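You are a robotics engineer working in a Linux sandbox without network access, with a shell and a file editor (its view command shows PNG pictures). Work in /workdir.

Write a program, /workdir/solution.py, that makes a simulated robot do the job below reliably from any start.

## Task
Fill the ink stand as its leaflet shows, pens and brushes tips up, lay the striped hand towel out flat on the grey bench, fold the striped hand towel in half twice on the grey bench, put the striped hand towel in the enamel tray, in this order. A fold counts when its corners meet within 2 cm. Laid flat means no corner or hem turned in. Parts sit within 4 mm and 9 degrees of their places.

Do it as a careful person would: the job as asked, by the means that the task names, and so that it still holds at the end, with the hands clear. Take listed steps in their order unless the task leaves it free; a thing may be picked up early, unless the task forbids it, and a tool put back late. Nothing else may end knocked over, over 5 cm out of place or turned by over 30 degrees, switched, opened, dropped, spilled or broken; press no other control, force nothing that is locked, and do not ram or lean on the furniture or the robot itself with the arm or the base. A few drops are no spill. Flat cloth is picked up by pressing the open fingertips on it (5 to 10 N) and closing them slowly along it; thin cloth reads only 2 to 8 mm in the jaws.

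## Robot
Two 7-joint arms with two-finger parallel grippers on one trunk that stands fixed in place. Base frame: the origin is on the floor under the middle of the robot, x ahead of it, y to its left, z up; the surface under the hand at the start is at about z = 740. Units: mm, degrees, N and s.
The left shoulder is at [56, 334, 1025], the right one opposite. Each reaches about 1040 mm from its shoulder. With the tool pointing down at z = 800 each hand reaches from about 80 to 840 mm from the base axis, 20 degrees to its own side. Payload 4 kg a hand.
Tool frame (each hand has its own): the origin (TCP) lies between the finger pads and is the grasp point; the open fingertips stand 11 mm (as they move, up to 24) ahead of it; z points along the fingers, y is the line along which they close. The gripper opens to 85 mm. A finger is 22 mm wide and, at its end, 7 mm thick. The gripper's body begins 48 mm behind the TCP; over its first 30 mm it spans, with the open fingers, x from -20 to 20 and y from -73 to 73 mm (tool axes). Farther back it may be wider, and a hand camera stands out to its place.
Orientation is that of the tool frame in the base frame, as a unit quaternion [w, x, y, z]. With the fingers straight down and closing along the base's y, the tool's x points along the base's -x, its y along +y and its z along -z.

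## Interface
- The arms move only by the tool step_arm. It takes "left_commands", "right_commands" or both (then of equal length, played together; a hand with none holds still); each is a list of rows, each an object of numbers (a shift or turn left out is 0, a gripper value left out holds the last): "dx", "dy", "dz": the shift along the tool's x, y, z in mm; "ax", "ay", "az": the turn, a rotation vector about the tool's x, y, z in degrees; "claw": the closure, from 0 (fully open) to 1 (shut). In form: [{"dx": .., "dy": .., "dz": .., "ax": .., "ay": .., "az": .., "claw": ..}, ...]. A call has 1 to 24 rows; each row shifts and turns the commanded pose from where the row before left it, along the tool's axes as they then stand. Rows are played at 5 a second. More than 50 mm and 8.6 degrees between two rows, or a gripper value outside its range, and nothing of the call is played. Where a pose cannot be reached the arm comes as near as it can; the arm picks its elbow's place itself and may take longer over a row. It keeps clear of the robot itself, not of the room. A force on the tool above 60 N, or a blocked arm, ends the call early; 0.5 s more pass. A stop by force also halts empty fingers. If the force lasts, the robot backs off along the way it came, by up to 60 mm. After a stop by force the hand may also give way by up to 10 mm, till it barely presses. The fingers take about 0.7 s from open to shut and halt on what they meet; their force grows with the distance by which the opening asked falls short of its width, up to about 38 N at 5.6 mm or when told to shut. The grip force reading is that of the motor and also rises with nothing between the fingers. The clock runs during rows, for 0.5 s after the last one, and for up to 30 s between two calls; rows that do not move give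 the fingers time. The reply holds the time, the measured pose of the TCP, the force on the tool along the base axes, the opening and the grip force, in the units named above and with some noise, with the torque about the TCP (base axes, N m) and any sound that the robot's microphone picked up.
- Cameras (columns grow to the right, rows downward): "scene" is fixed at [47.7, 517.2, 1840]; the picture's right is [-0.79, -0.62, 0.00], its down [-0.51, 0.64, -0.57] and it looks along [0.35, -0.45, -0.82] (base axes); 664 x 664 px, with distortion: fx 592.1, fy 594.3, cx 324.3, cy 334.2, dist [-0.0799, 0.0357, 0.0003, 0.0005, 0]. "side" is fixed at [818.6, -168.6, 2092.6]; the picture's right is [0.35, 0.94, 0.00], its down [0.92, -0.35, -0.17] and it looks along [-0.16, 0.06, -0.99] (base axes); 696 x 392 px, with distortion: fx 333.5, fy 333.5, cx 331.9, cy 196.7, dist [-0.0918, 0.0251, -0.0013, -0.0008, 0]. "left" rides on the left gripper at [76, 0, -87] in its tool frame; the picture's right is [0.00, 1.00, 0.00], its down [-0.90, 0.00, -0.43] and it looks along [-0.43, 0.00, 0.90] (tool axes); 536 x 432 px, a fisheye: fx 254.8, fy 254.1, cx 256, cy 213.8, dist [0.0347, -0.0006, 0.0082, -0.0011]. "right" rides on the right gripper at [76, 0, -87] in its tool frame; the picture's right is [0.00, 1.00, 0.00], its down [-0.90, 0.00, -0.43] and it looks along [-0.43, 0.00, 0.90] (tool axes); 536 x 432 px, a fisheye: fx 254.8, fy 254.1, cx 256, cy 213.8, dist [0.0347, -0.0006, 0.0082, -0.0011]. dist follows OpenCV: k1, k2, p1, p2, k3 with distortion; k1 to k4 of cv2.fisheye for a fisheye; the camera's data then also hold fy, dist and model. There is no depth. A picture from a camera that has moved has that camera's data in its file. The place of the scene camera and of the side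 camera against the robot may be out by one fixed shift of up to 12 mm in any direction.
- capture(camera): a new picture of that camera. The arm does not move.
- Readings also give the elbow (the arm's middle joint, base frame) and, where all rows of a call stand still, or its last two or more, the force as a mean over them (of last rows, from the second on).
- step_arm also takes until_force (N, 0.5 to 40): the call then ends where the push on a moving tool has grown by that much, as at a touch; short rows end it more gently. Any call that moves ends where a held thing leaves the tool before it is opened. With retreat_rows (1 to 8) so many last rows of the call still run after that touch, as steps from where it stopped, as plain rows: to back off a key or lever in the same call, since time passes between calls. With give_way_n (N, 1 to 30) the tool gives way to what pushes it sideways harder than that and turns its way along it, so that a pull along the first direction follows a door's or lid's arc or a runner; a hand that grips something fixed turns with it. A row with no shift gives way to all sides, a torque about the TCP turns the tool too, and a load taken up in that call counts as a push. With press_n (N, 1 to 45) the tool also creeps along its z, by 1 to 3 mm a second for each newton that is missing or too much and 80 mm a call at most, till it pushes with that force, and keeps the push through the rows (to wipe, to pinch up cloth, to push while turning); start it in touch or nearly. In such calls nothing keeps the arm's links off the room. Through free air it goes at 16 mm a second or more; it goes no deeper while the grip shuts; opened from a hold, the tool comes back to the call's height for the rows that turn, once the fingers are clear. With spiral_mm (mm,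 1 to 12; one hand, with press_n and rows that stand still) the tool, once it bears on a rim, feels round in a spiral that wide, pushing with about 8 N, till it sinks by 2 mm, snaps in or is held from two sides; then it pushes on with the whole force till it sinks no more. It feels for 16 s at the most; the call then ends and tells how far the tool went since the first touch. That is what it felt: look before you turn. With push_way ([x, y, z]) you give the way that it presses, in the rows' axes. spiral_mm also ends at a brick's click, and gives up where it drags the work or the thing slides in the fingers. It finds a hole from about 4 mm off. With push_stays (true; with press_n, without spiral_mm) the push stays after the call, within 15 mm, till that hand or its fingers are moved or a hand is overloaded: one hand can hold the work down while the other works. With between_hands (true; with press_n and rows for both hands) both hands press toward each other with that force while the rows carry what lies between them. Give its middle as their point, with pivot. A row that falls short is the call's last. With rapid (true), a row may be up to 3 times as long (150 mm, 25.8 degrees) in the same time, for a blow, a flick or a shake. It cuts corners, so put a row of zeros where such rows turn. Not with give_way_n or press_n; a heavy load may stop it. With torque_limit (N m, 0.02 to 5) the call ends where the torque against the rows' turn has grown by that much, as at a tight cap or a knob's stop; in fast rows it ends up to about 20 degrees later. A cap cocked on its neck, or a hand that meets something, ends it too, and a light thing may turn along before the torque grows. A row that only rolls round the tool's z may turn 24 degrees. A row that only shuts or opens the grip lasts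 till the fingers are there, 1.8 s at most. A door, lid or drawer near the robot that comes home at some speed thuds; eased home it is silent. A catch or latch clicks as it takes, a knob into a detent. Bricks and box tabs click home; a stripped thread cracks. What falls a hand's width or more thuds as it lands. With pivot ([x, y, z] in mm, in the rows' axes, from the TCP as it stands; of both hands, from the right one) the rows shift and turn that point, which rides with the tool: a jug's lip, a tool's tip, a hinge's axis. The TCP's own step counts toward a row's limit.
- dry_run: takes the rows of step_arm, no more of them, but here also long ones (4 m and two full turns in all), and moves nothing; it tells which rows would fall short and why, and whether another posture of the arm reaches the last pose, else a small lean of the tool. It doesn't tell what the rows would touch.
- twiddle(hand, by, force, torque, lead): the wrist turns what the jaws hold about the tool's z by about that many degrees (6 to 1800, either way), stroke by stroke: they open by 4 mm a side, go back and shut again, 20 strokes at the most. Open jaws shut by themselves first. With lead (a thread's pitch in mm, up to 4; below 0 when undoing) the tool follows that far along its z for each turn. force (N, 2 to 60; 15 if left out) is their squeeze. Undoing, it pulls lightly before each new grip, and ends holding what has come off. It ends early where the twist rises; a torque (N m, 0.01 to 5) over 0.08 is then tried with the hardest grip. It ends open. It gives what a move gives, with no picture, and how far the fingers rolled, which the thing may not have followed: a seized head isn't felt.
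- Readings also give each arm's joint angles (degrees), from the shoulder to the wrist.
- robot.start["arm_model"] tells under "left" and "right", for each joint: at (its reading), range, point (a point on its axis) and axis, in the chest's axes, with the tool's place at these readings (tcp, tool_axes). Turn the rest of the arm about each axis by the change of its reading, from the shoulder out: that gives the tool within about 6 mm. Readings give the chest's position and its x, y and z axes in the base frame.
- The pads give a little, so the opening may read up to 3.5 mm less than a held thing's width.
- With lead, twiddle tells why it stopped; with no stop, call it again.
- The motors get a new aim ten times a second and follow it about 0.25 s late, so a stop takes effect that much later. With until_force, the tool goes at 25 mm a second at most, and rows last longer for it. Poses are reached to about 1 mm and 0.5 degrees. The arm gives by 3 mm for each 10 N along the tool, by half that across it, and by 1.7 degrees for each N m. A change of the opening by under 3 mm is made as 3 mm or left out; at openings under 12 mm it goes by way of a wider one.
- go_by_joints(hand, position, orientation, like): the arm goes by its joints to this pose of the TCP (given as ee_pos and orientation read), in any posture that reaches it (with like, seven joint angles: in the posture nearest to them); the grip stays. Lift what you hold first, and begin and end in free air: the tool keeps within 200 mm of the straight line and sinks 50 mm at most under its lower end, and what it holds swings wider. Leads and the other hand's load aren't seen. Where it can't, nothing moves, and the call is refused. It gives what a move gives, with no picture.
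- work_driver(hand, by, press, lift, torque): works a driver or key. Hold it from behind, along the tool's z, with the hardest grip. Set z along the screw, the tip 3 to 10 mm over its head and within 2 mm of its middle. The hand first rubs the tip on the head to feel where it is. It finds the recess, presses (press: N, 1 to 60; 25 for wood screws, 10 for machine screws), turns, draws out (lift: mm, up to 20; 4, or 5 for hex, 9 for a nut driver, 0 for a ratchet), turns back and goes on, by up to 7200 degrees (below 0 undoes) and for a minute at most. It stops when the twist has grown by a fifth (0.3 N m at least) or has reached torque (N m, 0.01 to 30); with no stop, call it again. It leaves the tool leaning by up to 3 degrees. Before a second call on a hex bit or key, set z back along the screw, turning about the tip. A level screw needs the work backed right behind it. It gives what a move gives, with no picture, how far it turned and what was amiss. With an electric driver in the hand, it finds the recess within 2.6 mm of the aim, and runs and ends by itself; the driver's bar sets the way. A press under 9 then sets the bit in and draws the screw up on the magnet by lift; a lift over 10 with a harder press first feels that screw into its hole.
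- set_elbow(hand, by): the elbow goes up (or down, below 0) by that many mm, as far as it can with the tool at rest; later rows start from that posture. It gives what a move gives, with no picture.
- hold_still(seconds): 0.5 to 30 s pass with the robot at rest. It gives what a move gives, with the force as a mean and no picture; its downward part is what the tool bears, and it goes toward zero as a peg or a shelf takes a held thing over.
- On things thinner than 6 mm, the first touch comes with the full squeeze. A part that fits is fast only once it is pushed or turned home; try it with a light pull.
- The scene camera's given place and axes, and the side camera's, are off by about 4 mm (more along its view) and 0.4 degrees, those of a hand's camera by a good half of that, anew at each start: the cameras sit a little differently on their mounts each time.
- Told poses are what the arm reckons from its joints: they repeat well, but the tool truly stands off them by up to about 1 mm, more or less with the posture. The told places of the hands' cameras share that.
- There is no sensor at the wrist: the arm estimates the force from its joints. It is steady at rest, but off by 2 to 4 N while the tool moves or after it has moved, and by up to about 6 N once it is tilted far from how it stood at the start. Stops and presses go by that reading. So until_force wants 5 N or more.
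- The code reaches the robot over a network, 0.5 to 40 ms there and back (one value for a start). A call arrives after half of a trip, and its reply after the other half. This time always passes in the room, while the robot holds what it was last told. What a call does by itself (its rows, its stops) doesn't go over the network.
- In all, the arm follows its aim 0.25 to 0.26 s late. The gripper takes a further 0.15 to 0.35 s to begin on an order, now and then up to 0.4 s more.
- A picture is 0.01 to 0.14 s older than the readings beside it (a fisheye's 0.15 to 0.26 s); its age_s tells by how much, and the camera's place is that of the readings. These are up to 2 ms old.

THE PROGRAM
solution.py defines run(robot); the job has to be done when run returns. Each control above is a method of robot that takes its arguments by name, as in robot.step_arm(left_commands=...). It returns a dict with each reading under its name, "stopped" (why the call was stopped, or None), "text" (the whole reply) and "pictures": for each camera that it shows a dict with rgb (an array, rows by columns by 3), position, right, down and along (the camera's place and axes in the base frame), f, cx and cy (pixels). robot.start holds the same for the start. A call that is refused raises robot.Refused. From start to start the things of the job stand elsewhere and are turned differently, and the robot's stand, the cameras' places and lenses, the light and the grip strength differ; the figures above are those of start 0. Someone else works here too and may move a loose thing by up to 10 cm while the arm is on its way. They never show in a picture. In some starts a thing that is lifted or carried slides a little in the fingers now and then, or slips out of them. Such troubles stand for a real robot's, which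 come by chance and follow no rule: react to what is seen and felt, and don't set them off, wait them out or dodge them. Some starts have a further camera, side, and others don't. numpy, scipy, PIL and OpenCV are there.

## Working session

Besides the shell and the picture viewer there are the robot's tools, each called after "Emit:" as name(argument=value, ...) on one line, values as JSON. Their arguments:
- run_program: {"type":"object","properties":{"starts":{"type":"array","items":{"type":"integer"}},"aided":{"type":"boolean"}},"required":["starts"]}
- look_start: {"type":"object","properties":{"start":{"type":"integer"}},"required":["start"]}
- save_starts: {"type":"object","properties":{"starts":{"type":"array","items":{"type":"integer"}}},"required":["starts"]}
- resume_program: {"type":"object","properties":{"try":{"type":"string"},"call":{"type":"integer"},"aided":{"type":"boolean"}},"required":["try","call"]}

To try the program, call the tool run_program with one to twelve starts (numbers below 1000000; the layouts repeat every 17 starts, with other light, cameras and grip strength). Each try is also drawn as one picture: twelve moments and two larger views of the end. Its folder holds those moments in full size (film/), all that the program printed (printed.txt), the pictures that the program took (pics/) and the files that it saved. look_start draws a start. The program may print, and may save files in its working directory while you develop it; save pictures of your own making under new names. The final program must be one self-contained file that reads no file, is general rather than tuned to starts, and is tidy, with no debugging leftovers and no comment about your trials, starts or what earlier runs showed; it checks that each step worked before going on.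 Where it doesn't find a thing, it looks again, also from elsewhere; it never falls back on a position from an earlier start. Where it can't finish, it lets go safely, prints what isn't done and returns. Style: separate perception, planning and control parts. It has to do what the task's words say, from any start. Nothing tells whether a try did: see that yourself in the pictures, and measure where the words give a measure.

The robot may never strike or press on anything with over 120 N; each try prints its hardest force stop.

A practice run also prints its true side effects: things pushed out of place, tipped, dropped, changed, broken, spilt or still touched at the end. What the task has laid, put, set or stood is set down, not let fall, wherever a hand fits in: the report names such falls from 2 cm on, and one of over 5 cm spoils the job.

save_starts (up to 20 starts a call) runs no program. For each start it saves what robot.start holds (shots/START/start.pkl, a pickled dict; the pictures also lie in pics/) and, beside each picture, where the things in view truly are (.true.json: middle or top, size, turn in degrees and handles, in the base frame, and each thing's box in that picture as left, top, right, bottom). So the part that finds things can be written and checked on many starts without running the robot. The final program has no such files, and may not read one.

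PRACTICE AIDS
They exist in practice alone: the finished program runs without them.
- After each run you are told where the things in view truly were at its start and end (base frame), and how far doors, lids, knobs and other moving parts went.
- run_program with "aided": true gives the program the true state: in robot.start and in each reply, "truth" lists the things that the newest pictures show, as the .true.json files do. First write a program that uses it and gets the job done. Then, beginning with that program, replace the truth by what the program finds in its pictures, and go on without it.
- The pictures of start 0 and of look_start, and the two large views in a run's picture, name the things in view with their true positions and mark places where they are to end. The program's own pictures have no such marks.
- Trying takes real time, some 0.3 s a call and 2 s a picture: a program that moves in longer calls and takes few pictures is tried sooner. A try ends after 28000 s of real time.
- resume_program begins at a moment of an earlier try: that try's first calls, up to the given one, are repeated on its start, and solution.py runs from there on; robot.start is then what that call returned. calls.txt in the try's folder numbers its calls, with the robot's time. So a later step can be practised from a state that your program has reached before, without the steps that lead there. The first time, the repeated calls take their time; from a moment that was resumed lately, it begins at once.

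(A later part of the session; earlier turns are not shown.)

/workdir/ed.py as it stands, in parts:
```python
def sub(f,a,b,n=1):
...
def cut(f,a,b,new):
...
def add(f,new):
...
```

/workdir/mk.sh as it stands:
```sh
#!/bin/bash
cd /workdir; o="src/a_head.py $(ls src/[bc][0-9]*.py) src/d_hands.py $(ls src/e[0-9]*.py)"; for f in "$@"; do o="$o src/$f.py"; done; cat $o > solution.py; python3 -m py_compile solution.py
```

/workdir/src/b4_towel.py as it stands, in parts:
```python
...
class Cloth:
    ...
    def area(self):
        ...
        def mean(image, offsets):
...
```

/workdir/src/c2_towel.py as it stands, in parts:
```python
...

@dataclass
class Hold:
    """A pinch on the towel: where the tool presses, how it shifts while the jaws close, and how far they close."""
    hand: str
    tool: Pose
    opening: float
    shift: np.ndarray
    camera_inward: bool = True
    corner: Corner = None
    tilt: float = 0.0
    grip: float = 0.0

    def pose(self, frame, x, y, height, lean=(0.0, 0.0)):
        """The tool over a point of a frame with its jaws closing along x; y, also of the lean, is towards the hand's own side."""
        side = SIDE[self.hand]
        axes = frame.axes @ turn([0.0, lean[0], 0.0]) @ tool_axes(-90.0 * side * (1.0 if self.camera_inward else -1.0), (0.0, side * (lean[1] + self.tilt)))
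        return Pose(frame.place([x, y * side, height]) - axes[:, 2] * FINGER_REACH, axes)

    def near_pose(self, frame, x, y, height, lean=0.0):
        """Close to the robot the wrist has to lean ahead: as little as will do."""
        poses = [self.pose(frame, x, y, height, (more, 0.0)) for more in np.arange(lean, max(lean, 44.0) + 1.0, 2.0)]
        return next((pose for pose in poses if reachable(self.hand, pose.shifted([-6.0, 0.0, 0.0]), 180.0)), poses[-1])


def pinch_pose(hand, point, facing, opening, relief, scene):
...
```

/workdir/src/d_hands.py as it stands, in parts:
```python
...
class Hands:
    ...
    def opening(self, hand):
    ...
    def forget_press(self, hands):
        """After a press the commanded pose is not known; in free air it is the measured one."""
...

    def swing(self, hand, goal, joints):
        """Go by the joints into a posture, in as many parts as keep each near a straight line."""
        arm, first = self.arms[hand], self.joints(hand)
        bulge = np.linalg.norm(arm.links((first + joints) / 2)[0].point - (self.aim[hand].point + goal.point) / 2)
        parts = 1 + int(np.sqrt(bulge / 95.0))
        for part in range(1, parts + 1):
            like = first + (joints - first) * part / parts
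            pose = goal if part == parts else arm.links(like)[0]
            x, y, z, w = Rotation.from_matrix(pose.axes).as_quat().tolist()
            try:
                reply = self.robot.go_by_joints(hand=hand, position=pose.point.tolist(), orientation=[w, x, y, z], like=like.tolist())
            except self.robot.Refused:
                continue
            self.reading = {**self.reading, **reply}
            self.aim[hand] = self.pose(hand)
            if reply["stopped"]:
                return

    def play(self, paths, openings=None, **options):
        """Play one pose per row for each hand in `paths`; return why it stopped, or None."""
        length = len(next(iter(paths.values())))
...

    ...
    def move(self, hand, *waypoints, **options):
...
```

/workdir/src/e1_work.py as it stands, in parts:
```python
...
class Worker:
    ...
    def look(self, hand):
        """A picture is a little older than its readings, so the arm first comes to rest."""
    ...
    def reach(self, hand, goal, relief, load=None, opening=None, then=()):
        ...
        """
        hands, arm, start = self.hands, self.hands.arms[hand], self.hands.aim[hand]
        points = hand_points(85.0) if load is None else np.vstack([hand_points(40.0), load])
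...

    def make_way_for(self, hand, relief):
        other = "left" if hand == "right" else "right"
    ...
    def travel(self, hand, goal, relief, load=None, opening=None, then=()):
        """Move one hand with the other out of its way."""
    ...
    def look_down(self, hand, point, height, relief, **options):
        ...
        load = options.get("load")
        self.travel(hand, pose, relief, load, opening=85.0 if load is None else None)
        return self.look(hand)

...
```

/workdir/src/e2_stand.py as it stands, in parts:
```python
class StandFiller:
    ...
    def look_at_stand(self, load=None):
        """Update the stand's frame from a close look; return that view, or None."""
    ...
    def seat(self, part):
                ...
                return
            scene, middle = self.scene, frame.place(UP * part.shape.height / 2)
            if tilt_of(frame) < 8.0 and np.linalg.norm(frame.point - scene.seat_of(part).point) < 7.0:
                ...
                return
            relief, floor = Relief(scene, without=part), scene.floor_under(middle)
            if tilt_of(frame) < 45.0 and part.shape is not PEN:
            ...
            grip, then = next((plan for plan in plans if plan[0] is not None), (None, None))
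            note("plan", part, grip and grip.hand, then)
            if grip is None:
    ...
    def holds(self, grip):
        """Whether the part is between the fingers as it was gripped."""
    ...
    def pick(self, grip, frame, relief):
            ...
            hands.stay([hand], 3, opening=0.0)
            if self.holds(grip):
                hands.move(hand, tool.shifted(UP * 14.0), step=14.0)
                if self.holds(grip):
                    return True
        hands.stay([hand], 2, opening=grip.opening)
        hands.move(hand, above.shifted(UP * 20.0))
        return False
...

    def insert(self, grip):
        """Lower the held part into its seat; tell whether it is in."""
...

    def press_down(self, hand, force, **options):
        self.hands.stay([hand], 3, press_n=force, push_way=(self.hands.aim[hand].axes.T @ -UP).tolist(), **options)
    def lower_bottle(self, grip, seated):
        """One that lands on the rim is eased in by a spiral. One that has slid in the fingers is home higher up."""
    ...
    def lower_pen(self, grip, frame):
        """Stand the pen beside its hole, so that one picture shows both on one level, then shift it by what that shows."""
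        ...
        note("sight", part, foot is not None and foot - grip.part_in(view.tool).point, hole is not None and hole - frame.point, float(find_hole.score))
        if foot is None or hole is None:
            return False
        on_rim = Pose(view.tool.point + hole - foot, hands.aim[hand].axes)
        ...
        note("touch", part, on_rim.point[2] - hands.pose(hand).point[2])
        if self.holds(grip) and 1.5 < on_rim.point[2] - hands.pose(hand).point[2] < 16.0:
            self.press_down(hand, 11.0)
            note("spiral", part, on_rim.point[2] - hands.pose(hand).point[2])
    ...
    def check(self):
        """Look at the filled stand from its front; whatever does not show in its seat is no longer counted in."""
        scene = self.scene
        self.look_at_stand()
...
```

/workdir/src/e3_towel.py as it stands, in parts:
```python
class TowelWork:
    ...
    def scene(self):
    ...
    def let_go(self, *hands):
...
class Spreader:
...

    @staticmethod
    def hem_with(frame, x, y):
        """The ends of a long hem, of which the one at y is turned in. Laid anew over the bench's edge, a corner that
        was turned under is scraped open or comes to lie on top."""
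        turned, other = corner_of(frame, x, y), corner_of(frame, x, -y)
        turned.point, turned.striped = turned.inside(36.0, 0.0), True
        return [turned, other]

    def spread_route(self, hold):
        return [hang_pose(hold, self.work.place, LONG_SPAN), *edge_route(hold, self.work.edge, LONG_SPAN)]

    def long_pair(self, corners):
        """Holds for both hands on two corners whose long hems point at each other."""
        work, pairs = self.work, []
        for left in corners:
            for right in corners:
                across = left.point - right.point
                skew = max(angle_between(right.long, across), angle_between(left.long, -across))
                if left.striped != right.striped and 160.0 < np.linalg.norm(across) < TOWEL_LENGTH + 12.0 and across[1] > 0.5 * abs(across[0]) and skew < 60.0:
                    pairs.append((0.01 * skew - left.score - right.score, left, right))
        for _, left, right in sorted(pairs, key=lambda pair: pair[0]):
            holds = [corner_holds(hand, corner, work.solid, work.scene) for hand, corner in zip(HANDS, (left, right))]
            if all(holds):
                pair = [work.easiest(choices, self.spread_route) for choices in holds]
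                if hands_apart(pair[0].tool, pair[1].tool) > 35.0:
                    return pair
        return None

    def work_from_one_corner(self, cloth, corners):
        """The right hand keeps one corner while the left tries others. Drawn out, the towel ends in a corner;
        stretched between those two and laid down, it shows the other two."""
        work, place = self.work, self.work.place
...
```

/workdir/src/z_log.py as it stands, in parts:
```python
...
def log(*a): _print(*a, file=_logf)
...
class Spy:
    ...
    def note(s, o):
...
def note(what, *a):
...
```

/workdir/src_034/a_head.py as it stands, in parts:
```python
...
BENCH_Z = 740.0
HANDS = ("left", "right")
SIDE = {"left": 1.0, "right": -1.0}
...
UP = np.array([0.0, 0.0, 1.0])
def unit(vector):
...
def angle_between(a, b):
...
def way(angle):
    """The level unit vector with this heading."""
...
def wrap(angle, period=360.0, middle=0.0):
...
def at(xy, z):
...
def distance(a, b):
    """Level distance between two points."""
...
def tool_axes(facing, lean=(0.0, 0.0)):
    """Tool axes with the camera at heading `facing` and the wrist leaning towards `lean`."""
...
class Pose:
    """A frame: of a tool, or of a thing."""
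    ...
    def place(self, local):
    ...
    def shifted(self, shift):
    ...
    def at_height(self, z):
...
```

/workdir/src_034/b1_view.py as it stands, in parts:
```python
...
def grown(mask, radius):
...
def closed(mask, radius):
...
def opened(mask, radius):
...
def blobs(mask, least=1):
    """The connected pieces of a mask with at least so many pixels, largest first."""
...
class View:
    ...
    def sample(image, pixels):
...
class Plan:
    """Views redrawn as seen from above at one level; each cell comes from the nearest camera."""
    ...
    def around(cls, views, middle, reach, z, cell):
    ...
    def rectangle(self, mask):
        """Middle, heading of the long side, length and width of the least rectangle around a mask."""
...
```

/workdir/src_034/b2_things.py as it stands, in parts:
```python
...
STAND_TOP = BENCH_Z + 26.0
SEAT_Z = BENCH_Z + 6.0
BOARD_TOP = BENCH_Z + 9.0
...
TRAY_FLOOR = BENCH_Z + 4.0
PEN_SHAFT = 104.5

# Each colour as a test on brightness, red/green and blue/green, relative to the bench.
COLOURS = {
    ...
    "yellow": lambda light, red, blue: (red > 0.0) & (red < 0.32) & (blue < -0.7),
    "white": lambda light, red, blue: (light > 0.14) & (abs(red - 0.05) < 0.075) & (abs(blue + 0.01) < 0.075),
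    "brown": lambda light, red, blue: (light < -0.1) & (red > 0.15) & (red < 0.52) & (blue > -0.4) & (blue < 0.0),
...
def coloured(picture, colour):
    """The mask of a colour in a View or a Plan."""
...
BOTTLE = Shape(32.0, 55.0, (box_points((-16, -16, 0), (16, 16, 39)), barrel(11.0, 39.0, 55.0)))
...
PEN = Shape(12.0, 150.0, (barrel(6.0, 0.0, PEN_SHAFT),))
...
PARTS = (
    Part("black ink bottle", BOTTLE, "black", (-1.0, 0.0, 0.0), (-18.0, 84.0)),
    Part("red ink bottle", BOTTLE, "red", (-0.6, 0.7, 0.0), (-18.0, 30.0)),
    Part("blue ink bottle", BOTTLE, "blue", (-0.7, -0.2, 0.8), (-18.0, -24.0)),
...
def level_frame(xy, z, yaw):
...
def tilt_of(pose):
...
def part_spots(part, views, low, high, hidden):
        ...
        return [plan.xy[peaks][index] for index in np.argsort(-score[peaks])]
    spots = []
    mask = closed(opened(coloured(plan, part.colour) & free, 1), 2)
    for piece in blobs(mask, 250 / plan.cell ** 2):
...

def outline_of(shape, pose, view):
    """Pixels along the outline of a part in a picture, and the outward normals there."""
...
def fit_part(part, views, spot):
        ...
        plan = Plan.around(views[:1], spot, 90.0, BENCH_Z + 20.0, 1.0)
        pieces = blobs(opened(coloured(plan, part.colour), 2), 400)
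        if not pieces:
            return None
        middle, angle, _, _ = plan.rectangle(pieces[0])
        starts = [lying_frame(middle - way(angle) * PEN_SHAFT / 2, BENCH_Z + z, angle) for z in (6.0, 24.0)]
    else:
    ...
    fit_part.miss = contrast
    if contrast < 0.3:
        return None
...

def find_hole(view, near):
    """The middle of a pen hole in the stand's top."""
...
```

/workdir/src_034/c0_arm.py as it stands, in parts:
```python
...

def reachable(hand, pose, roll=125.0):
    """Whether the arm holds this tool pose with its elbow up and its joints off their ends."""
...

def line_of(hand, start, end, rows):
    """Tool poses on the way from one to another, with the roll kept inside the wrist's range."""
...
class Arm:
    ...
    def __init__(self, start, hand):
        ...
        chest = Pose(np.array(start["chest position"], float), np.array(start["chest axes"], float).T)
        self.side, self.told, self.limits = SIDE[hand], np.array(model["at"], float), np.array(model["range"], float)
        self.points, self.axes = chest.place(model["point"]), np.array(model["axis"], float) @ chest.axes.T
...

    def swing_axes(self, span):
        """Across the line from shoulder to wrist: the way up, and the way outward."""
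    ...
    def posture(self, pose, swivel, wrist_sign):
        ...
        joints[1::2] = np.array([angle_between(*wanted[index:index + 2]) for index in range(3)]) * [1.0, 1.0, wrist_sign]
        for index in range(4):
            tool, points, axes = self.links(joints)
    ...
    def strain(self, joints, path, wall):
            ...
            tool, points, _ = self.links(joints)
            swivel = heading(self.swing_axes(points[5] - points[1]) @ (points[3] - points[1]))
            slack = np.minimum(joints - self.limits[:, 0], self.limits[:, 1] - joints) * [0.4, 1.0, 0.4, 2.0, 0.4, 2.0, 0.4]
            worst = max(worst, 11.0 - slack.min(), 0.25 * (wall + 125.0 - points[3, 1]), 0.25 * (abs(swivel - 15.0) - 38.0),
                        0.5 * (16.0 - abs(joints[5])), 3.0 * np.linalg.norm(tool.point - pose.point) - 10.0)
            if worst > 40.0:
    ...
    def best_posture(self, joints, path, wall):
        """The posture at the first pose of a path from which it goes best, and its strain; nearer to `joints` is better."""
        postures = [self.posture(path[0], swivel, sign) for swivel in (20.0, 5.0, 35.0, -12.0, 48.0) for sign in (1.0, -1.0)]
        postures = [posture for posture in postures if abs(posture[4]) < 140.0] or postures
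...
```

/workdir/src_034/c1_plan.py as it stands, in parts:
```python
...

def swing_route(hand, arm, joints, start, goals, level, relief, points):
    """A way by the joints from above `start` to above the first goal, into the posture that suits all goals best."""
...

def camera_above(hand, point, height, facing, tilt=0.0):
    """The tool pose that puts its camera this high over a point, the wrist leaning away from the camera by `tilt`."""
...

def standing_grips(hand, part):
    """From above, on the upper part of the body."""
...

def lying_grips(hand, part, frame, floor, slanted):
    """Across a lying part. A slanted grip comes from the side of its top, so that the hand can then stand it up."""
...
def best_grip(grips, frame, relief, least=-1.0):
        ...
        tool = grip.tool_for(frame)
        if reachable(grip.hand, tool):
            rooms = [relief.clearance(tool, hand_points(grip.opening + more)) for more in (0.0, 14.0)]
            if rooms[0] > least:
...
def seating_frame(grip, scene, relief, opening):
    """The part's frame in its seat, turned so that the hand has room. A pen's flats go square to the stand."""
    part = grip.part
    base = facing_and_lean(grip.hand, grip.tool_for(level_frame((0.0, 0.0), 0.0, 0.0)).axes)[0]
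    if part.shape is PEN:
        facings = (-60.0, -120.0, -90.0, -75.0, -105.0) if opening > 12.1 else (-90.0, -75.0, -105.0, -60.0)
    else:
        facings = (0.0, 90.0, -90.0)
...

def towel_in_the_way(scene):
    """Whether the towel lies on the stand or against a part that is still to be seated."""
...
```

```bash
cd /workdir && cp -r src src_046 && cat ed.py && python3 - <<'EOF'
from ed import *
# ---- arm
cut('c0_arm','def reachable(hand, pose, roll=125.0):','def line_of(','''def swivel_axes(hand, span):
    """Across the line from shoulder to wrist: the way up, and the way outward."""
    top = unit(UP - unit(span) * unit(span)[2])
    return np.array([top, SIDE[hand] * np.cross(top, unit(span))])


def upper_arm(hand, span, swivel):
    """The line from shoulder to elbow, with the elbow swung outward by `swivel`."""
    cos = np.clip((UPPER_ARM ** 2 + span @ span - FOREARM ** 2) / (2 * UPPER_ARM * np.linalg.norm(span)), -1.0, 1.0)
    return UPPER_ARM * (unit(span) * cos + way(swivel) @ swivel_axes(hand, span) * np.sqrt(1.0 - cos ** 2))


def reachable(hand, pose, roll=125.0):
    """Whether the arm holds this tool pose with its elbow up, its wrist bent and its joints off their ends."""
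    span = pose.point - pose.axes[:, 2] * HAND_LENGTH - shoulder(hand)
    if not 262.0 < np.linalg.norm(span) < 715.0 or wrist_roll(hand, pose) > roll:
        return False
    for swivel in (20.0, -15.0, 45.0):
        upper = upper_arm(hand, span, swivel)
        hinge = np.cross(span - upper, pose.axes[:, 2])
        if (24.0 < angle_between(span - upper, pose.axes[:, 2]) < 110.0 and angle_between(hinge, np.cross(upper, span)) < 115.0
                and angle_between(hinge, -pose.axes[:, 1]) < 148.0):
            return True
    return False


''')
sub('c0_arm','self.side, self.told, self.limits = SIDE[hand],','self.hand, self.told, self.limits = hand,')
cut('c0_arm','    def swing_axes(self, span):','        for index in range(4):','''    def posture(self, pose, swivel):
        """The joints for a tool pose, with the elbow swung outward by `swivel`."""
        span = pose.point - pose.axes[:, 2] * HAND_LENGTH - self.points[1]
        upper = upper_arm(self.hand, span, swivel)
        wanted = [UP, upper, span - upper, pose.axes[:, 2], pose.axes[:, 0]]
        joints = np.zeros(7)
        joints[1::2] = [angle_between(*wanted[index:index + 2]) for index in range(3)]
''')
sub('c0_arm','self.swing_axes(points[5] - points[1])','swivel_axes(self.hand, points[5] - points[1])')
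sub('c0_arm','0.5 * (16.0 - abs(joints[5]))','0.9 * (16.0 - joints[5])')
cut('c0_arm','        postures = [self.posture(path[0], swivel, sign)',None,'''        postures = [self.posture(path[0], swivel) for swivel in (20.0, 5.0, 35.0, -10.0, 48.0, -22.0)]
        strains = [self.strain(posture, path, wall) for posture in postures]
        best = np.argmin([max(strain, -3.0) + 0.02 * abs(posture - joints).max() + 0.2 * index
                          for index, (strain, posture) in enumerate(zip(strains, postures))])
        return postures[best], strains[best]


''')
# ---- hands
cut('d_hands','    def swing(self, hand, goal, joints):','    def play(','''    def swing(self, hand, goal, joints):
        """Go by the joints into a posture, in as many parts as keep each near a straight line; tell whether it got there."""
        arm, first = self.arms[hand], self.joints(hand)
        bulge = np.linalg.norm(arm.links((first + joints) / 2)[0].point - (self.aim[hand].point + goal.point) / 2)
        parts = 1 + int(np.sqrt(bulge / 95.0))
        for part in range(1, parts + 1):
            like = first + (joints - first) * part / parts
            pose = goal if part == parts else arm.links(like)[0]
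            x, y, z, w = Rotation.from_matrix(pose.axes).as_quat().tolist()
            try:
                reply = self.robot.go_by_joints(hand=hand, position=pose.point.tolist(), orientation=[w, x, y, z], like=like.tolist())
            except self.robot.Refused:
                return False
            self.reading = {**self.reading, **reply}
            self.aim[hand] = self.pose(hand)
            if reply["stopped"]:
                return False
        return True

''')
cut('e1_work','        hands, arm, start = self.hands, self.hands.arms[hand], self.hands.aim[hand]','    def make_way_for(','''        hands, arm = self.hands, self.hands.arms[hand]
        points = hand_points(85.0) if load is None else np.vstack([hand_points(40.0), load])
        for higher in (0.0, 110.0, None):
            start = hands.aim[hand]
            level = crossing_level(hand, start, goal, relief, points)
            crossing = [pose.at_height(level) for pose in (start, goal) if pose.point[2] < level]
            strain = arm.strain(hands.joints(hand), path_through(hand, [start, *crossing, goal, *then]), relief.wall)
            if strain <= 0.0:
                return hands.move(hand, *crossing, goal, opening=opening) is None
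            swing = None if higher is None else swing_route(arm, hands.joints(hand), start, [goal, *then], level + higher, relief, points)
            note("strain", hand, strain, swing and swing.strain, swing and swing.joints)
            if swing is None or swing.strain > strain - 2.0:
                break
            if swing.leaving.point[2] > start.point[2] + 1.0:
                hands.move(hand, swing.leaving)
            if hands.swing(hand, swing.arrival, swing.joints):
                return hands.move(hand, goal, opening=opening) is None
        if strain > 18.0 or crossing and hands.move(hand, *crossing, opening=opening):
            return False
        return hands.move(hand, goal, opening=opening) is None

''')
sub('e1_work','''        self.travel(hand, pose, relief, load, opening=85.0 if load is None else None)
        return self.look(hand)''','''        return self.look(hand) if self.travel(hand, pose, relief, load, opening=85.0 if load is None else None) else None''')
cut('c1_plan','def swing_route(','def camera_above(','''@dataclass
class Swing:
    """A crossing by the joints, and the strain on the way up to it and down from it."""
    leaving: Pose
    arrival: Pose
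    joints: np.ndarray
    strain: float


def swing_route(arm, joints, start, goals, level, relief, points):
    """A way by the joints from above `start` to above the first goal, into the posture that suits all goals best."""
    for higher in (0.0, 30.0, 65.0, 110.0, 170.0):
        leaving, arrival = (pose.at_height(max(pose.point[2], level + higher)) for pose in (start, goals[0]))
        first = joints
        for pose in path_through(arm.hand, [start, leaving]):
            first = arm.followed(first, pose)
        last, strain = arm.best_posture(first, [arrival] + path_through(arm.hand, [arrival, *goals]), relief.wall)
        swing = [arm.links(first + (last - first) * share)[0] for share in np.linspace(0.0, 1.0, 30)]
        if min(relief.clearance(pose, points) for pose in swing) > 20.0:
            return Swing(leaving, arrival, last, strain)
    return None


''')
cut('c1_plan','def standing_grips(','def lying_grips(','''def standing_grips(hand, part, tilt=0.0):
    """From above, on the upper part of the body. With the wrist leaning away from the camera by `tilt`, the arm reaches farther."""
    return [Grip(hand, part, Pose(UP * 47.0, tool_axes(facing, -tilt * way(facing))), part.shape.width + 22.0)
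            for facing in range(0, 360, 90 if part.shape is BOTTLE else 15)]


''')
sub('c1_plan','''        if reachable(grip.hand, tool):
            rooms =''','''        if reachable(grip.hand, tool) and reachable(grip.hand, tool.shifted(UP * 70.0)):
            rooms =''')
sub('c1_plan','''    if part.shape is PEN:
        facings = (-60.0, -120.0, -90.0, -75.0, -105.0) if opening > 12.1 else (-90.0, -75.0, -105.0, -60.0)
''','''    if part.shape is PEN and scene.seated & set(PARTS[PARTS.index(part):]):
        facings = (-60.0, -120.0, -50.0, -130.0)
    elif part.shape is PEN:
        facings = (-60.0, -120.0, -90.0, -75.0, -105.0) if opening > 12.1 else (-90.0, -75.0, -105.0, -60.0)
''')
sub('c1_plan','''turned so that the hand has room. A pen's flats go square to the stand."""''','''turned so that the hand has room.

    A pen's flats go square to the stand, unless the next pen is in already and would hide the hole.
    """''')
# ---- colours
cut('b2_things','# Each colour as a test','    "white": lambda','''
def tinted(hue, spread, strength):
    """A test for a clear colour by its hue, which stays when glare makes it pale."""
    return lambda light, red, blue: (abs(wrap(np.degrees(np.arctan2(blue, red)) - hue)) < spread) & (np.hypot(red, blue) > strength)


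# Each colour as a test on brightness, red/green and blue/green, relative to the bench.
COLOURS = {
    "bench": lambda light, red, blue: (abs(light) < 0.25) & (abs(red) < 0.045) & (abs(blue) < 0.05),
    "black": lambda light, red, blue: (light < -0.42) & (abs(red - 0.03) < 0.13) & (abs(blue) < 0.13),
    "red": tinted(0.0, 15.0, 0.47),
    "blue": lambda light, red, blue: (blue > 0.3) & (red < 0.1) & (blue + red > 0.16),
    "green": tinted(-130.0, 22.0, 0.28),
    "orange": tinted(-52.0, 14.0, 0.47),
    "purple": tinted(56.0, 22.0, 0.3),
    "yellow": tinted(-85.0, 16.0, 0.42),
''')
cut('b2_things','    spots = []\n    mask = closed(opened(coloured(plan, part.colour) & free, 1), 2)','def outline_of(','''    mask, ranked = closed(opened(coloured(plan, part.colour) & free, 1), 2), []
    shade = plan.tones @ np.float32(part.shade)
    for piece in blobs(mask, 250 / plan.cell ** 2) + (blobs(opened(mask, 5)) if part.shape is BOTTLE else []):
        middle, _, length, width = plan.rectangle(piece)
        if part.shape is PEN and 45 < length < 190 and width < 30:
            ranked.append((abs(np.log(length / PEN_SHAFT)) - 2.0 * shade[piece].mean(), middle))
        elif part.shape is BOTTLE and length < 85 and width > 20:
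            ranked.append((abs(np.log(plan.area(piece) / 1300.0)) - shade[piece].mean(), middle))
    spots = []
    for _, middle in sorted(ranked, key=lambda spot: spot[0]):
        if all(distance(middle, spot) > 20.0 for spot in spots):
            spots.append(middle)
    return spots


''')
sub('b2_things','''        pieces = blobs(opened(coloured(plan, part.colour), 2), 400)
        if not pieces:
            return None
        middle, angle, _, _ = plan.rectangle(pieces[0])
''','''        pieces = blobs(opened(coloured(plan, part.colour), 3), 300)
        if not pieces:
            return None
        middle, angle, _, _ = plan.rectangle(max(pieces, key=lambda piece: (np.hypot(*plan.tones[piece][:, 1:].T) ** 3).sum()))
''')
sub('b2_things','if contrast < 0.3:','if contrast < 0.36:')
sub('b2_things','def find_hole(view, near):','''def pen_end(view, part, frame):
    """How far along its axis a held pen's colour ends; None if it does not show. That changes when it slides in the fingers."""
    along = np.arange(24.0, -24.0, -0.25)
    pixels = view.project(frame.place(np.outer(along, UP)))[:, None] + [[-1.0, 0.0], [0.0, 0.0], [1.0, 0.0]]
    tint = view.sample(view.tones, pixels).mean(1)[:, 1:]
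    own = np.median(tint[:24], 0)
    change = np.linalg.norm(tint - own, axis=1)
    steps = ndimage.gaussian_filter1d(change, 3.0, order=1, mode="nearest")
    return float(along[steps.argmax()]) if change.max() > 0.2 and COLOURS[part.colour](0.0, *own) else None


def find_hole(view, near):''')
EOF
./mk.sh z_log y6; python3 - <<'EOF'
import os; os.chdir('/workdir')
from sv import *
D=pickle.load(open('v/surv.pkl','rb'))
for st,run in sorted(D.items()):
    V=next(surveys(run,st)); S=read_scene(V,None); T=truth(V); bad=[]
    for p in PARTS:
        t=T.get(p.name)
        if not t: continue
        ds=[distance(s,t['centre']) for s in S.spots[p]]; ok=[i for i,x in enumerate(ds) if x<(45 if p.shape is PEN else 30)]
        if not ok: bad.append(p.colour+':MISS')
        elif ok[0]: bad.append(p.colour+':#%d'%ok[0])
        elif len(ds)>1: bad.append(p.colour[:3]+'+%d'%(len(ds)-1))
    print(st,*bad,end=' | ')
EOF
python3 sv.py 46 | grep -v "\] *$" ; python3 sv.py 46 | grep "MISS\|#"
```

```text
def sub(f,a,b,n=1):
    f='/workdir/src/'+f+'.py'; s=open(f).read(); assert a in s,(f,a); open(f,'w').write(s.replace(a,b) if n==0 else s.replace(a,b,n))
def cut(f,a,b,new):
    f='/workdir/src/'+f+'.py'; s=open(f).read(); i=s.index(a); j=s.index(b,i) if b else len(s); open(f,'w').write(s[:i]+new+s[j:])
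def add(f,new):
    open('/workdir/src/'+f+'.py','a').write(new)
0 bla+1 whi+2 | 1 bla+3 whi+1 orange:MISS | 2 bla+4 | 3 black:#1 | 4 whi+2 | 7 whi+1 | 8 | 10 black:#1 | 11 bla+1 | 12 bla+1 orange:MISS | 13 | 14 black:#1 | 15 | 16 black:#1 | 17 bla+1 whi+1 | 19 bla+5 | 20 bla+4 whi+1 | 21 whi+1 | 24 whi+2 orange:MISS | 25 | 26 whi+1 | 27 black:#1 | 28 black:#1 | 29 orange:MISS | 30 orange:MISS | 33 black:#1 | 45 black:#1 | 46 orange:MISS | 49 | 63 bla+1 | 46 24 7 [4 orange:MISS] [24 orange:MISS] [289 ]
46 27 10 [5 black:#1] [25 black:#1] [414 ] [434 ]
46 28 11 [5 black:#1]
46 29 12 [4 orange:MISS] [24 orange:MISS] [69 orange:MISS] [192 orange:MISS]
46 30 13 [5 black:unseen orange:MISS] [25 orange:MISS] [45 orange:MISS] [64 orange:MISS]
46 33 16 [4 black:#1] [24 black:#1]
```

```bash
cd /workdir && python3 - <<'EOF'
from sv import *
D=pickle.load(open('v/surv.pkl','rb'))
ims=[]
for st,part,z in ((1,PARTS[5],20),(24,PARTS[5],20),(29,PARTS[5],20),(30,PARTS[5],20),(27,PARTS[0],35),(28,PARTS[0],35)):
    V=next(surveys(D[st],st)); T=truth(V); c=np.array(T[part.name]['centre'])
    if part.colour=='black':
        S=read_scene(V,None); print(st,c,S.spots[part]); c=S.spots[part][0]
    P=Plan.around(V,c,110,BENCH_Z+z,2.0)
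    im=cv2.resize(tone_rgb(P.tones),None,fx=2,fy=2,interpolation=cv2.INTER_NEAREST)
    m=coloured(P,part.colour)
    m2=closed(opened(m,1),2)
    mm=np.zeros(m.shape+(3,),np.uint8); mm[m]=(120,120,120); mm[m2]+=np.uint8([100,100,0])
    if part.colour=='orange': mm[...,2]=np.clip(np.hypot(P.tones[...,1],P.tones[...,2])*255,0,255)
    ims+= [im,cv2.resize(mm,None,fx=2,fy=2,interpolation=cv2.INTER_NEAREST)]
show(ims,cols=6,flip=True)
EOF
```

```text
27 [429.  71. 756.] [array([338.09, 438.07]), array([427.32,  51.17])]
28 [708. 122. 767.] [array([340.55, 437.49]), array([703.08, 124.51])]
```

View /workdir/v/a.png

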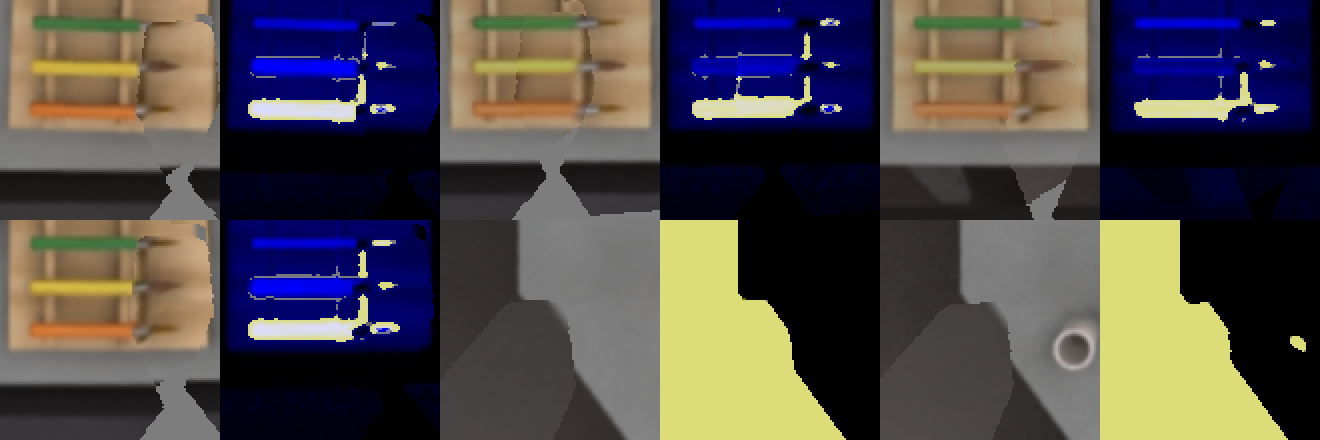

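```bash
cd /workdir && python3 - <<'EOF'
from ed import *
cut('b2_things','    mask, ranked = closed(opened(coloured(plan, part.colour) & free, 1), 2), []','    spots = []\n','''    alike, shade, ranked = coloured(plan, part.colour), plan.tones @ np.float32(part.shade), []
    mask = closed(opened(alike & free, 1), 2)
    for piece in blobs(mask, 250 / plan.cell ** 2) + blobs(opened(mask, 2 if part.shape is PEN else 5), 250 / plan.cell ** 2):
        middle, _, length, width = plan.rectangle(piece)
        doubt = 3.0 * alike[grown(piece, 5) & ~piece].mean() - shade[piece].mean()
        if part.shape is PEN and 45 < length < 190 and width < 30:
            ranked.append((doubt + 0.5 * abs(np.log(length / PEN_SHAFT)), middle))
        elif part.shape is BOTTLE and length < 85 and width > 20 and alike[grown(piece, 5) & ~piece].mean() < 0.4:
            ranked.append((doubt + abs(np.log(plan.area(piece) / 1300.0)), middle))
''')
EOF
cat > sv2.py <<'EOF'
from sv import *
D=pickle.load(open('v/surv.pkl','rb'))
for st,run in sorted(D.items()):
    V=next(surveys(run,st)); S=read_scene(V,None); T=truth(V); bad=[]
    for p in PARTS:
        t=T.get(p.name)
        if not t: continue
        ds=[distance(s,t['centre']) for s in S.spots[p]]; ok=[i for i,x in enumerate(ds) if x<(45 if p.shape is PEN else 30)]
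        if not ok: bad.append(p.colour+':MISS')
        elif ok[0]: bad.append(p.colour+':#%d'%ok[0])
        elif len(ds)>1: bad.append(p.colour[:3]+'+%d'%(len(ds)-1))
    print(st,*bad,end=' | ')
EOF
python3 sv2.py;  python3 sv.py 46 | grep "MISS\|#"
cat > sv3.py <<'EOF'
# re-run the close looks of run 046
from sv import *
import time
for st in (17,19,20,24,25,27,28,29,30,33):
    C=caps(46,st); S=read_scene(next(surveys(46,st)),None); done=set(); out=[]
    for a,b in zip(C,C[1:]):
        if a['tag'].startswith('look_down<examine') and b['tag'].startswith('examine'):
            V=[mkview(a),mkview(b)]; T=truth(V); cam=V[0].camera.point
            p=min((p for p in PARTS if p.name in T),key=lambda p:distance(T[p.name]['centre']+np.array([0,22,0])*(p.shape is PEN),cam))
            if p in done or p.shape is not PEN and p.colour!='black': continue
            done.add(p); spot=cam[:2]
            spots=loose_spots(p,V[:1],S,spot-140,spot+140); seen=min(spots[:2],key=lambda o:distance(o,spot),default=spot)
            f=fit_part(p,V,seen)
            out.append('%s %d %s %.2f'%(p.colour[:3],len(spots),'None' if f is None else int(np.linalg.norm(f.place(UP*p.shape.height/2)-T[p.name]['centre'])),fit_part.miss))
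    print(st,' | '.join(out),flush=True)
EOF
time python3 sv3.py
```

```text
0 whi+2 | 1 bla+3 whi+1 orange:MISS | 2 bla+3 | 3 | 4 whi+2 | 7 whi+1 | 8 | 10 bla+3 | 11 | 12 bla+1 | 13 | 14 bla+2 | 15 | 16 | 17 whi+1 | 19 bla+4 | 20 bla+3 whi+1 | 21 whi+1 | 24 whi+2 | 25 | 26 whi+1 | 27 | 28 | 29 | 30 orange:MISS | 33 | 45 | 46 | 49 | 63 bla+1 | 46 30 13 [5 black:unseen orange:MISS] [25 black:MISS] [45 black:MISS orange:MISS] [64 orange:MISS]
17 bla 1 2 0.57 | gre 1 5 0.83 | ora 1 1 0.66 | pur 1 4 0.85 | yel 1 1 0.73
19 bla 1 2 0.58 | gre 1 4 0.78 | ora 1 4 0.66 | pur 1 4 0.82 | yel 1 5 0.68
20 bla 1 3 0.71 | gre 1 3 0.79 | ora 1 3 0.66 | pur 1 3 0.83 | yel 1 3 0.69
24 bla 1 4 0.74 | gre 1 4 0.88 | ora 1 2 0.70 | pur 1 3 0.88 | yel 1 2 0.68
25 bla 1 2 0.68 | gre 1 1 0.84 | ora 1 1 0.78 | pur 1 1 0.84 | yel 1 2 0.81
27 bla 1 2 0.60 | gre 1 3 0.84 | ora 1 2 0.70 | pur 1 3 0.85 | yel 1 2 0.73
28 bla 1 3 0.75 | gre 1 3 0.83 | ora 1 2 0.69 | pur 1 3 0.85 | yel 1 3 0.72
29 bla 1 3 0.63 | gre 1 4 0.84 | pur 1 3 0.86 | ora 1 3 0.55
30 bla 1 None 0.30 | gre 1 2 0.87 | ora 1 1 0.71 | pur 1 1 0.88 | yel 1 1 0.74
33 bla 1 1 0.56 | gre 1 3 0.78 | ora 1 2 0.65 | pur 1 2 0.82 | yel 1 4 0.71
real	0m40.716s
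user	0m39.680s
sys	0m1.463s
```

```bash
cd /workdir && python3 - <<'EOF'
from ed import *
cut('b2_things','    for piece in blobs(mask, 250 / plan.cell ** 2) + blobs(','        middle, _, length, width = plan.rectangle(piece)\n        doubt','''    off_stand = ~grown(opened(coloured(plan, "brown"), 5), 8)
    cores = [opened(alike & free, 2)] if part.shape is PEN else [opened(mask, 5), opened(mask & off_stand, 3)]
    for piece in (piece for whole in [mask] + cores for piece in blobs(whole, 250 / plan.cell ** 2)):
''')
EOF
python3 sv2.py;  python3 sv.py 46 | grep "MISS\|#"
cat > sv4.py <<'EOF'
from sv import *
# pen_end on the sight pictures and on the looks with a pen in hand
for st in (17,19,20,24,26,27,28,33):
    C=caps(46,st); out=[]
    L=open('runs/046_start%d/log.txt'%st).read().split('\n'); sights=[l for l in L if l.startswith('* sight')]
    k=0
    for a,b in zip(C,C[1:]):
        if b['tag'].startswith('lower_pen'):
            l=sights[k]; k+=1; p=[p for p in PARTS if p.colour==l.split()[2]][0]
            if 'False' in l: continue
            g=lying_grips('right',p,lying_frame((0,0),764,0),749,True)[0]; r=[]
            for c in (a,b):
                v=mkview(c); e=pen_end(v,p,g.part_in(v.tool)); r.append('None' if e is None else '%.1f'%e)
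            f=find_foot(v,p,g.part_in(v.tool).point)
            out.append('%s %s%s%s'%(p.colour[0],'/'.join(r),' T' if 'tilt 12' in l else '',' NOFOOT' if f is None else ''))
    print(st,' | '.join(out))
EOF
python3 sv4.py
```

```text
0 whi+2 | 1 bla+3 whi+1 | 2 bla+3 | 3 | 4 whi+2 | 7 whi+1 | 8 | 10 bla+3 | 11 | 12 bla+1 | 13 | 14 bla+2 | 15 yel+1 | 16 | 17 whi+1 | 19 bla+4 | 20 bla+3 whi+1 | 21 whi+1 | 24 whi+2 | 25 | 26 whi+1 | 27 | 28 | 29 | 30 orange:MISS | 33 | 45 | 46 | 49 | 63 bla+1 | 46 30 13 [5 black:unseen orange:MISS] [25 ] [45 black:#1] [64 orange:MISS]
17 g 0.5/0.2 | o -4.5/-5.8 | p -9.5/-9.2 T | p -9.5/-9.2 T | p -9.8/-10.2 T | p 1.2/1.0
19 g -5.2/-8.2 T | g 4.2/-17.0 | o -1.0/-2.5 | p -0.8/-2.2 | y -1.2/-3.8
20 g -4.2/-6.2 | o -4.2/-6.5 | y -5.0/-8.5
24 g -2.0/-3.8 | o -3.0/-5.2 | p 1.8/0.2 | y -3.8/-5.8
26 g -1.0/0.2 | o 0.8/1.5 | p 5.8/6.2 | y 0.0/0.5
27 g -1.8/-3.2 | o -2.2/-4.2 | y -3.8/-6.0
28 g -2.8/-3.0 | o -2.0/-4.0 | y -5.0/-6.2
33 g -5.0/-6.2 | o -4.5/-6.5 | y -5.8/-7.5
```

```bash
cd /workdir && python3 - <<'EOF'
from ed import *
cut('b2_things','    along = np.arange(24.0, -24.0, -0.25)','def find_hole(','''    along = np.arange(26.0, -26.0, -0.25)
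    pixels = view.project(frame.place(np.outer(along, UP)))[:, None] + np.outer(np.arange(-2.0, 3.0), [1.0, 0.0])
    tint, rgb = view.sample(view.tones, pixels).mean(1)[:, 1:], view.sample(view.rgb.astype(np.float32), pixels).mean(1)
    own = np.median(tint[:24], 0)
    other = tint @ unit(own) < 0.6 * np.linalg.norm(own)
    if not (COLOURS[part.colour](0.0, *own) and other.any()):
        return None
    steps = np.linalg.norm(ndimage.gaussian_filter1d(rgb, 3.0, axis=0, order=1, mode="nearest"), axis=1)
    return float(along[(steps * (np.abs(along - along[other.argmax()]) < 3.0)).argmax()])


''')
EOF
python3 sv4.py; python3 - <<'EOF'
import os; os.chdir('/workdir')
from sv import *
ims=[]
for st,want in ((17,(1,2)),(19,(0,1)),(33,(0,))):
    C=caps(46,st); k=0
    for a,b in zip(C,C[1:]):
        if b['tag'].startswith('lower_pen'):
            if k in want:
                for c in (a,b): ims.append(cv2.resize(np.array(Image.open(c['file']).convert('RGB'))[130:250,226:291],None,fx=2,fy=2,interpolation=cv2.INTER_NEAREST))
            k+=1
show(ims,cols=10)
EOF
```

```text
17 g 0.2/-0.5 | o -5.2/-4.5 | p -9.0/-7.8 T | p -8.5/-8.0 T | p -8.8/-7.8 T | p 1.0/0.5
19 g -5.5/-6.0 T | g 3.8/1.2 | o -1.0/-3.0 | p -1.2/-2.8 | y -1.5/-4.2
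20 g -4.5/-6.8 | o -4.8/-5.0 | y -5.5/-9.5
24 g -2.5/-4.5 | o -3.2/-3.8 | p 1.2/-0.2 | y -3.5/-4.8
26 g -1.2/-0.2 | o 0.2/0.5 | p 5.5/5.8 | y -0.2/1.8
27 g -2.0/-4.5 | o -2.5/-2.2 | y -3.8/-4.5
28 g -3.0/-3.8 | o -2.2/-4.2 | y -5.2/-5.5
33 g -5.5/-7.0 | o -5.0/-7.0 | y -6.2/-6.5
```

View /workdir/v/a.png

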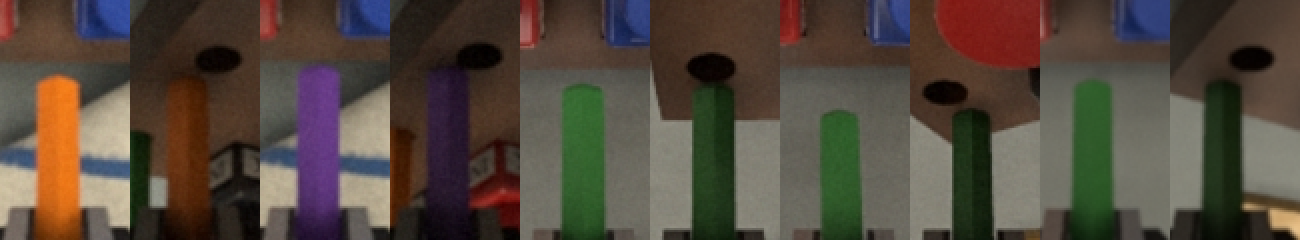

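```bash
cd /workdir && python3 - <<'EOF'
from ed import *
sub('c1_plan','''    tool: Pose
    opening: float

    def tool_for''','''    tool: Pose
    opening: float
    end_seen: float = None

    def tool_for''')
cut('e2_stand','            relief, floor = Relief(scene, without=part), scene.floor_under(middle)','            note("plan"','''            relief = Relief(scene, without=part)
            frame, grip, then = plan_pick(part, frame, scene, relief)
''')
sub('e2_stand','scene, middle = self.scene, frame.place(UP * part.shape.height / 2)','scene = self.scene')
sub('c1_plan','def towel_in_the_way(scene):','''def plan_pick(part, frame, scene, relief):
    """The part's frame as it rests, a grip for it, and whether to "seat" it from there or first "stand" or "lay" it elsewhere."""
    middle = frame.place(UP * part.shape.height / 2)
    floor = scene.floor_under(middle)
    if tilt_of(frame) < 45.0 and part.shape is not PEN:
        floors = {scene.floor_under(middle + at(way(angle) * 19.0, 0.0)) for angle in range(0, 360, 45)}
        level = len(floors) == 1 and tilt_of(frame) < 5.0
        if level and abs(frame.point[2] - floor) < 9.0:
            frame = frame.at_height(floor)
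        choices = [(standing_grips("right", part, tilt), "seat") for tilt in (0.0, 16.0) if level]
        choices += [(standing_grips(hand, part), "stand") for hand in ("right", "left")]
    else:
        frame = on_its_side(frame)
        rest = PEN_REST if floor == BOARD_TOP else floor + 6.0
        if part.shape is PEN and abs(tilt_of(frame) - 90.0) < 3.0 and abs(frame.point[2] - rest) < 7.5:
            frame = frame.at_height(rest)
        choices = [(lying_grips("right", part, frame, floor, True), "seat" if part.shape is PEN else "stand")]
        if part.shape is not PEN:
            choices.append((lying_grips("left", part, frame, floor, True), "stand"))
        choices += [(lying_grips(hand, part, frame, floor, False), "lay") for hand in ("right", "left")]
    solid = Relief(scene, without=part, towel=False)
    for heights, least in ((relief, -1.0), (solid, -1.0), (solid, -30.0)):
        for grips, then in choices:
            grip = best_grip([grip for grip in grips if then != "seat" or seating_frame(grip, scene, solid, 12.0)], frame, heights, least)
            if grip is not None:
                return frame, grip, then
    return frame, None, None


def towel_in_the_way(scene):''')
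sub('b2_things','PEN_SHAFT = 104.5\n','PEN_SHAFT = 104.5\nPEN_REST = BOARD_TOP + 15.0\n')
sub('e2_stand','''            if self.holds(grip):
                hands.move(hand, tool.shifted(UP * 14.0), step=14.0)
''','''            if self.holds(grip):
                if grip.part.shape is PEN:
                    view = self.worker.look(hand)
                    grip.end_seen = pen_end(view, grip.part, grip.part_in(view.tool))
                hands.move(hand, tool.shifted(UP * 14.0), step=14.0)
''')
cut('e2_stand','    def insert(self, grip):','    def press_down(','''    @staticmethod
    def has_slid(grip, view, allowed):
        """Whether a pen sits otherwise in the fingers than when it was gripped; it would then lean and jam in its hole."""
        end = None if grip.end_seen is None else pen_end(view, grip.part, grip.part_in(view.tool))
        if grip.part.shape is PEN: note("end", grip.part, grip.end_seen, end)
        return end is not None and abs(end - grip.end_seen) > allowed

    def insert(self, grip):
        """Lower the held part into its seat; tell whether it is in."""
        hands, hand, part = self.hands, grip.hand, grip.part
        view = self.look_at_stand(grip.load)
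        if view is None or not self.holds(grip) or self.has_slid(grip, view, 2.5):
            return False
        relief = Relief(self.scene, without=part)
        frame = seating_frame(grip, self.scene, relief, hands.opening(hand))
        if frame is None:
            return False
        seated = grip.tool_for(frame)
        beside = self.scene.stand.axes[:, 1] * (17.0 if part.shape is PEN else 0.0)
        over = seated.shifted(beside + UP * (STAND_TOP - SEAT_Z + 12.0))
        if not (self.worker.travel(hand, over, relief, grip.load, then=[seated]) and self.holds(grip)):
            return False
        if self.lower_pen(grip, frame) if part.shape is PEN else self.lower_bottle(grip, seated):
            self.let_go(grip)
            note("seated", part)
            return True
        hands.move(hand, hands.aim[hand].shifted(UP * 30.0), step=15.0)
        hands.forget_press([hand])
        return False

''')
sub('e2_stand','        if foot is None or hole is None:\n','        if foot is None or hole is None or self.has_slid(grip, view, 5.5):\n')
sub('e2_stand','''        if self.holds(grip) and 1.5 < on_rim.point[2] - hands.pose(hand).point[2] < 16.0:
            self.press_down(hand, 11.0)''','''        if self.holds(grip) and 1.5 < on_rim.point[2] - hands.pose(hand).point[2] < 16.0:
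            self.press_down(hand, 10.0)''')
EOF
cat > k6.py <<'EOF'
from sv import *
D=pickle.load(open('v/surv.pkl','rb'))
import time
for st in (0,1,2,3,4,7,8,10,11,12,13,14,16,26):
    V=next(surveys(D[st],st)); S=read_scene(V,None); T=truth(V); out=[]; t0=time.time()
    if S.stand is None: t=T['ink stand']; S.stand=level_frame(t['centre'],STAND_TOP,t['yaw']+90)
    S.towel=None
    for p in PARTS:
        t=T.get(p.name)
        if not t: continue
        c=np.array(t['centre'],float)
        if p.shape is PEN: f=lying_frame(c[:2]+way(t['yaw']+90)*75,764,t['yaw']-90)
        elif t['tilt']<5: f=level_frame(c,c[2]-27,t['yaw'])
        else: continue
        R=Relief(S,without=p); f,g,then=plan_pick(p,f,S,R)
        out.append('%s:%s%s%s'%(p.colour[:2],g and g.hand[0],then,'' if g is None or p.shape is PEN or abs(g.tool.axes[2,2])>.99 else '/tilt'))
        S.seated.add(p)
    print(st,*out,'%.1fs'%(time.time()-t0))
EOF
python3 k6.py
```

```text
0 bl:rseat re:rseat/tilt bl:rseat wh:rseat gr:rseat or:rlay pu:rseat ye:rlay 0.6s
1 bl:rseat re:rseat bl:rseat wh:rseat gr:rlay or:rlay pu:rlay ye:rlay 0.5s
2 bl:rseat re:rseat/tilt bl:rseat wh:rseat gr:rlay or:rlay pu:rlay ye:rlay 0.5s
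3 bl:rseat re:rseat bl:lstand wh:rseat gr:rlay or:rlay pu:rlay ye:rlay 0.6s
4 re:rseat bl:rseat wh:lstand gr:rseat or:rlay pu:rseat ye:rlay 0.6s
7 bl:rseat/tilt re:rseat bl:rseat wh:rseat gr:rlay or:rlay pu:rlay ye:rlay 0.6s
8 bl:rseat/tilt re:NoneNone bl:rseat wh:rseat gr:rseat or:rlay pu:rseat ye:rseat 0.7s
10 re:rseat bl:rseat/tilt wh:rseat gr:rlay or:rlay pu:rlay ye:rlay 0.6s
11 bl:lstand re:rseat bl:rseat wh:rseat/tilt gr:rlay or:rlay pu:rlay ye:rlay 0.7s
12 bl:lstand re:rseat/tilt bl:rseat wh:rseat gr:rlay or:rlay pu:rseat ye:rlay 0.7s
13 re:rseat/tilt bl:rseat wh:rseat/tilt gr:rlay or:rlay pu:rlay ye:rlay 0.6s
14 bl:rseat bl:rseat wh:rseat/tilt gr:rlay or:rlay pu:rlay ye:rlay 0.6s
16 bl:rseat re:lstand bl:rseat/tilt wh:rseat gr:rlay or:rlay pu:rlay ye:rlay 0.7s
26 bl:rseat re:rseat bl:rseat wh:rseat gr:rlay or:rlay pu:rlay ye:rlay 0.6s
```

```bash
cd /workdir && python3 - <<'EOF'
from sv import *
D=pickle.load(open('v/surv.pkl','rb'))
V=next(surveys(D[8],8)); T=truth(V); t=T['red ink bottle']; print(t['centre'],t['yaw'],t['tilt'])
f=level_frame(t['centre'],740,t['yaw'])
for h in HANDS:
  for tilt in (0,16,-16):
    for g in standing_grips(h,PARTS[1],tilt):
        tool=g.tool_for(f); sp=tool.point-tool.axes[:,2]*309-shoulder(h)
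        print(h,tilt,int(np.linalg.norm(sp)),int(wrist_roll(h,tool)),reachable(h,tool),reachable(h,tool.shifted(UP*70)),end=' | ')
    print()
EOF
```

```text
[747.0, 168.0, 767.0] 107.0 0
left 0 710 120 True False | left 0 710 149 False False | left 0 710 59 True False | left 0 710 30 True False | 
left 16 756 126 False False | left 16 783 152 False False | left 16 670 65 True True | left 16 637 34 True True | 
left -16 670 114 True True | left -16 637 145 False False | left -16 756 53 False False | left -16 783 27 False False | 
right 0 854 70 False False | right 0 854 160 False False | right 0 854 109 False False | right 0 854 19 False False | 
right 16 829 76 False False | right 16 934 162 False False | right 16 885 114 False False | right 16 773 21 False False | 
right -16 885 65 False False | right -16 773 158 False False | right -16 829 103 False False | right -16 934 17 False False | 
```

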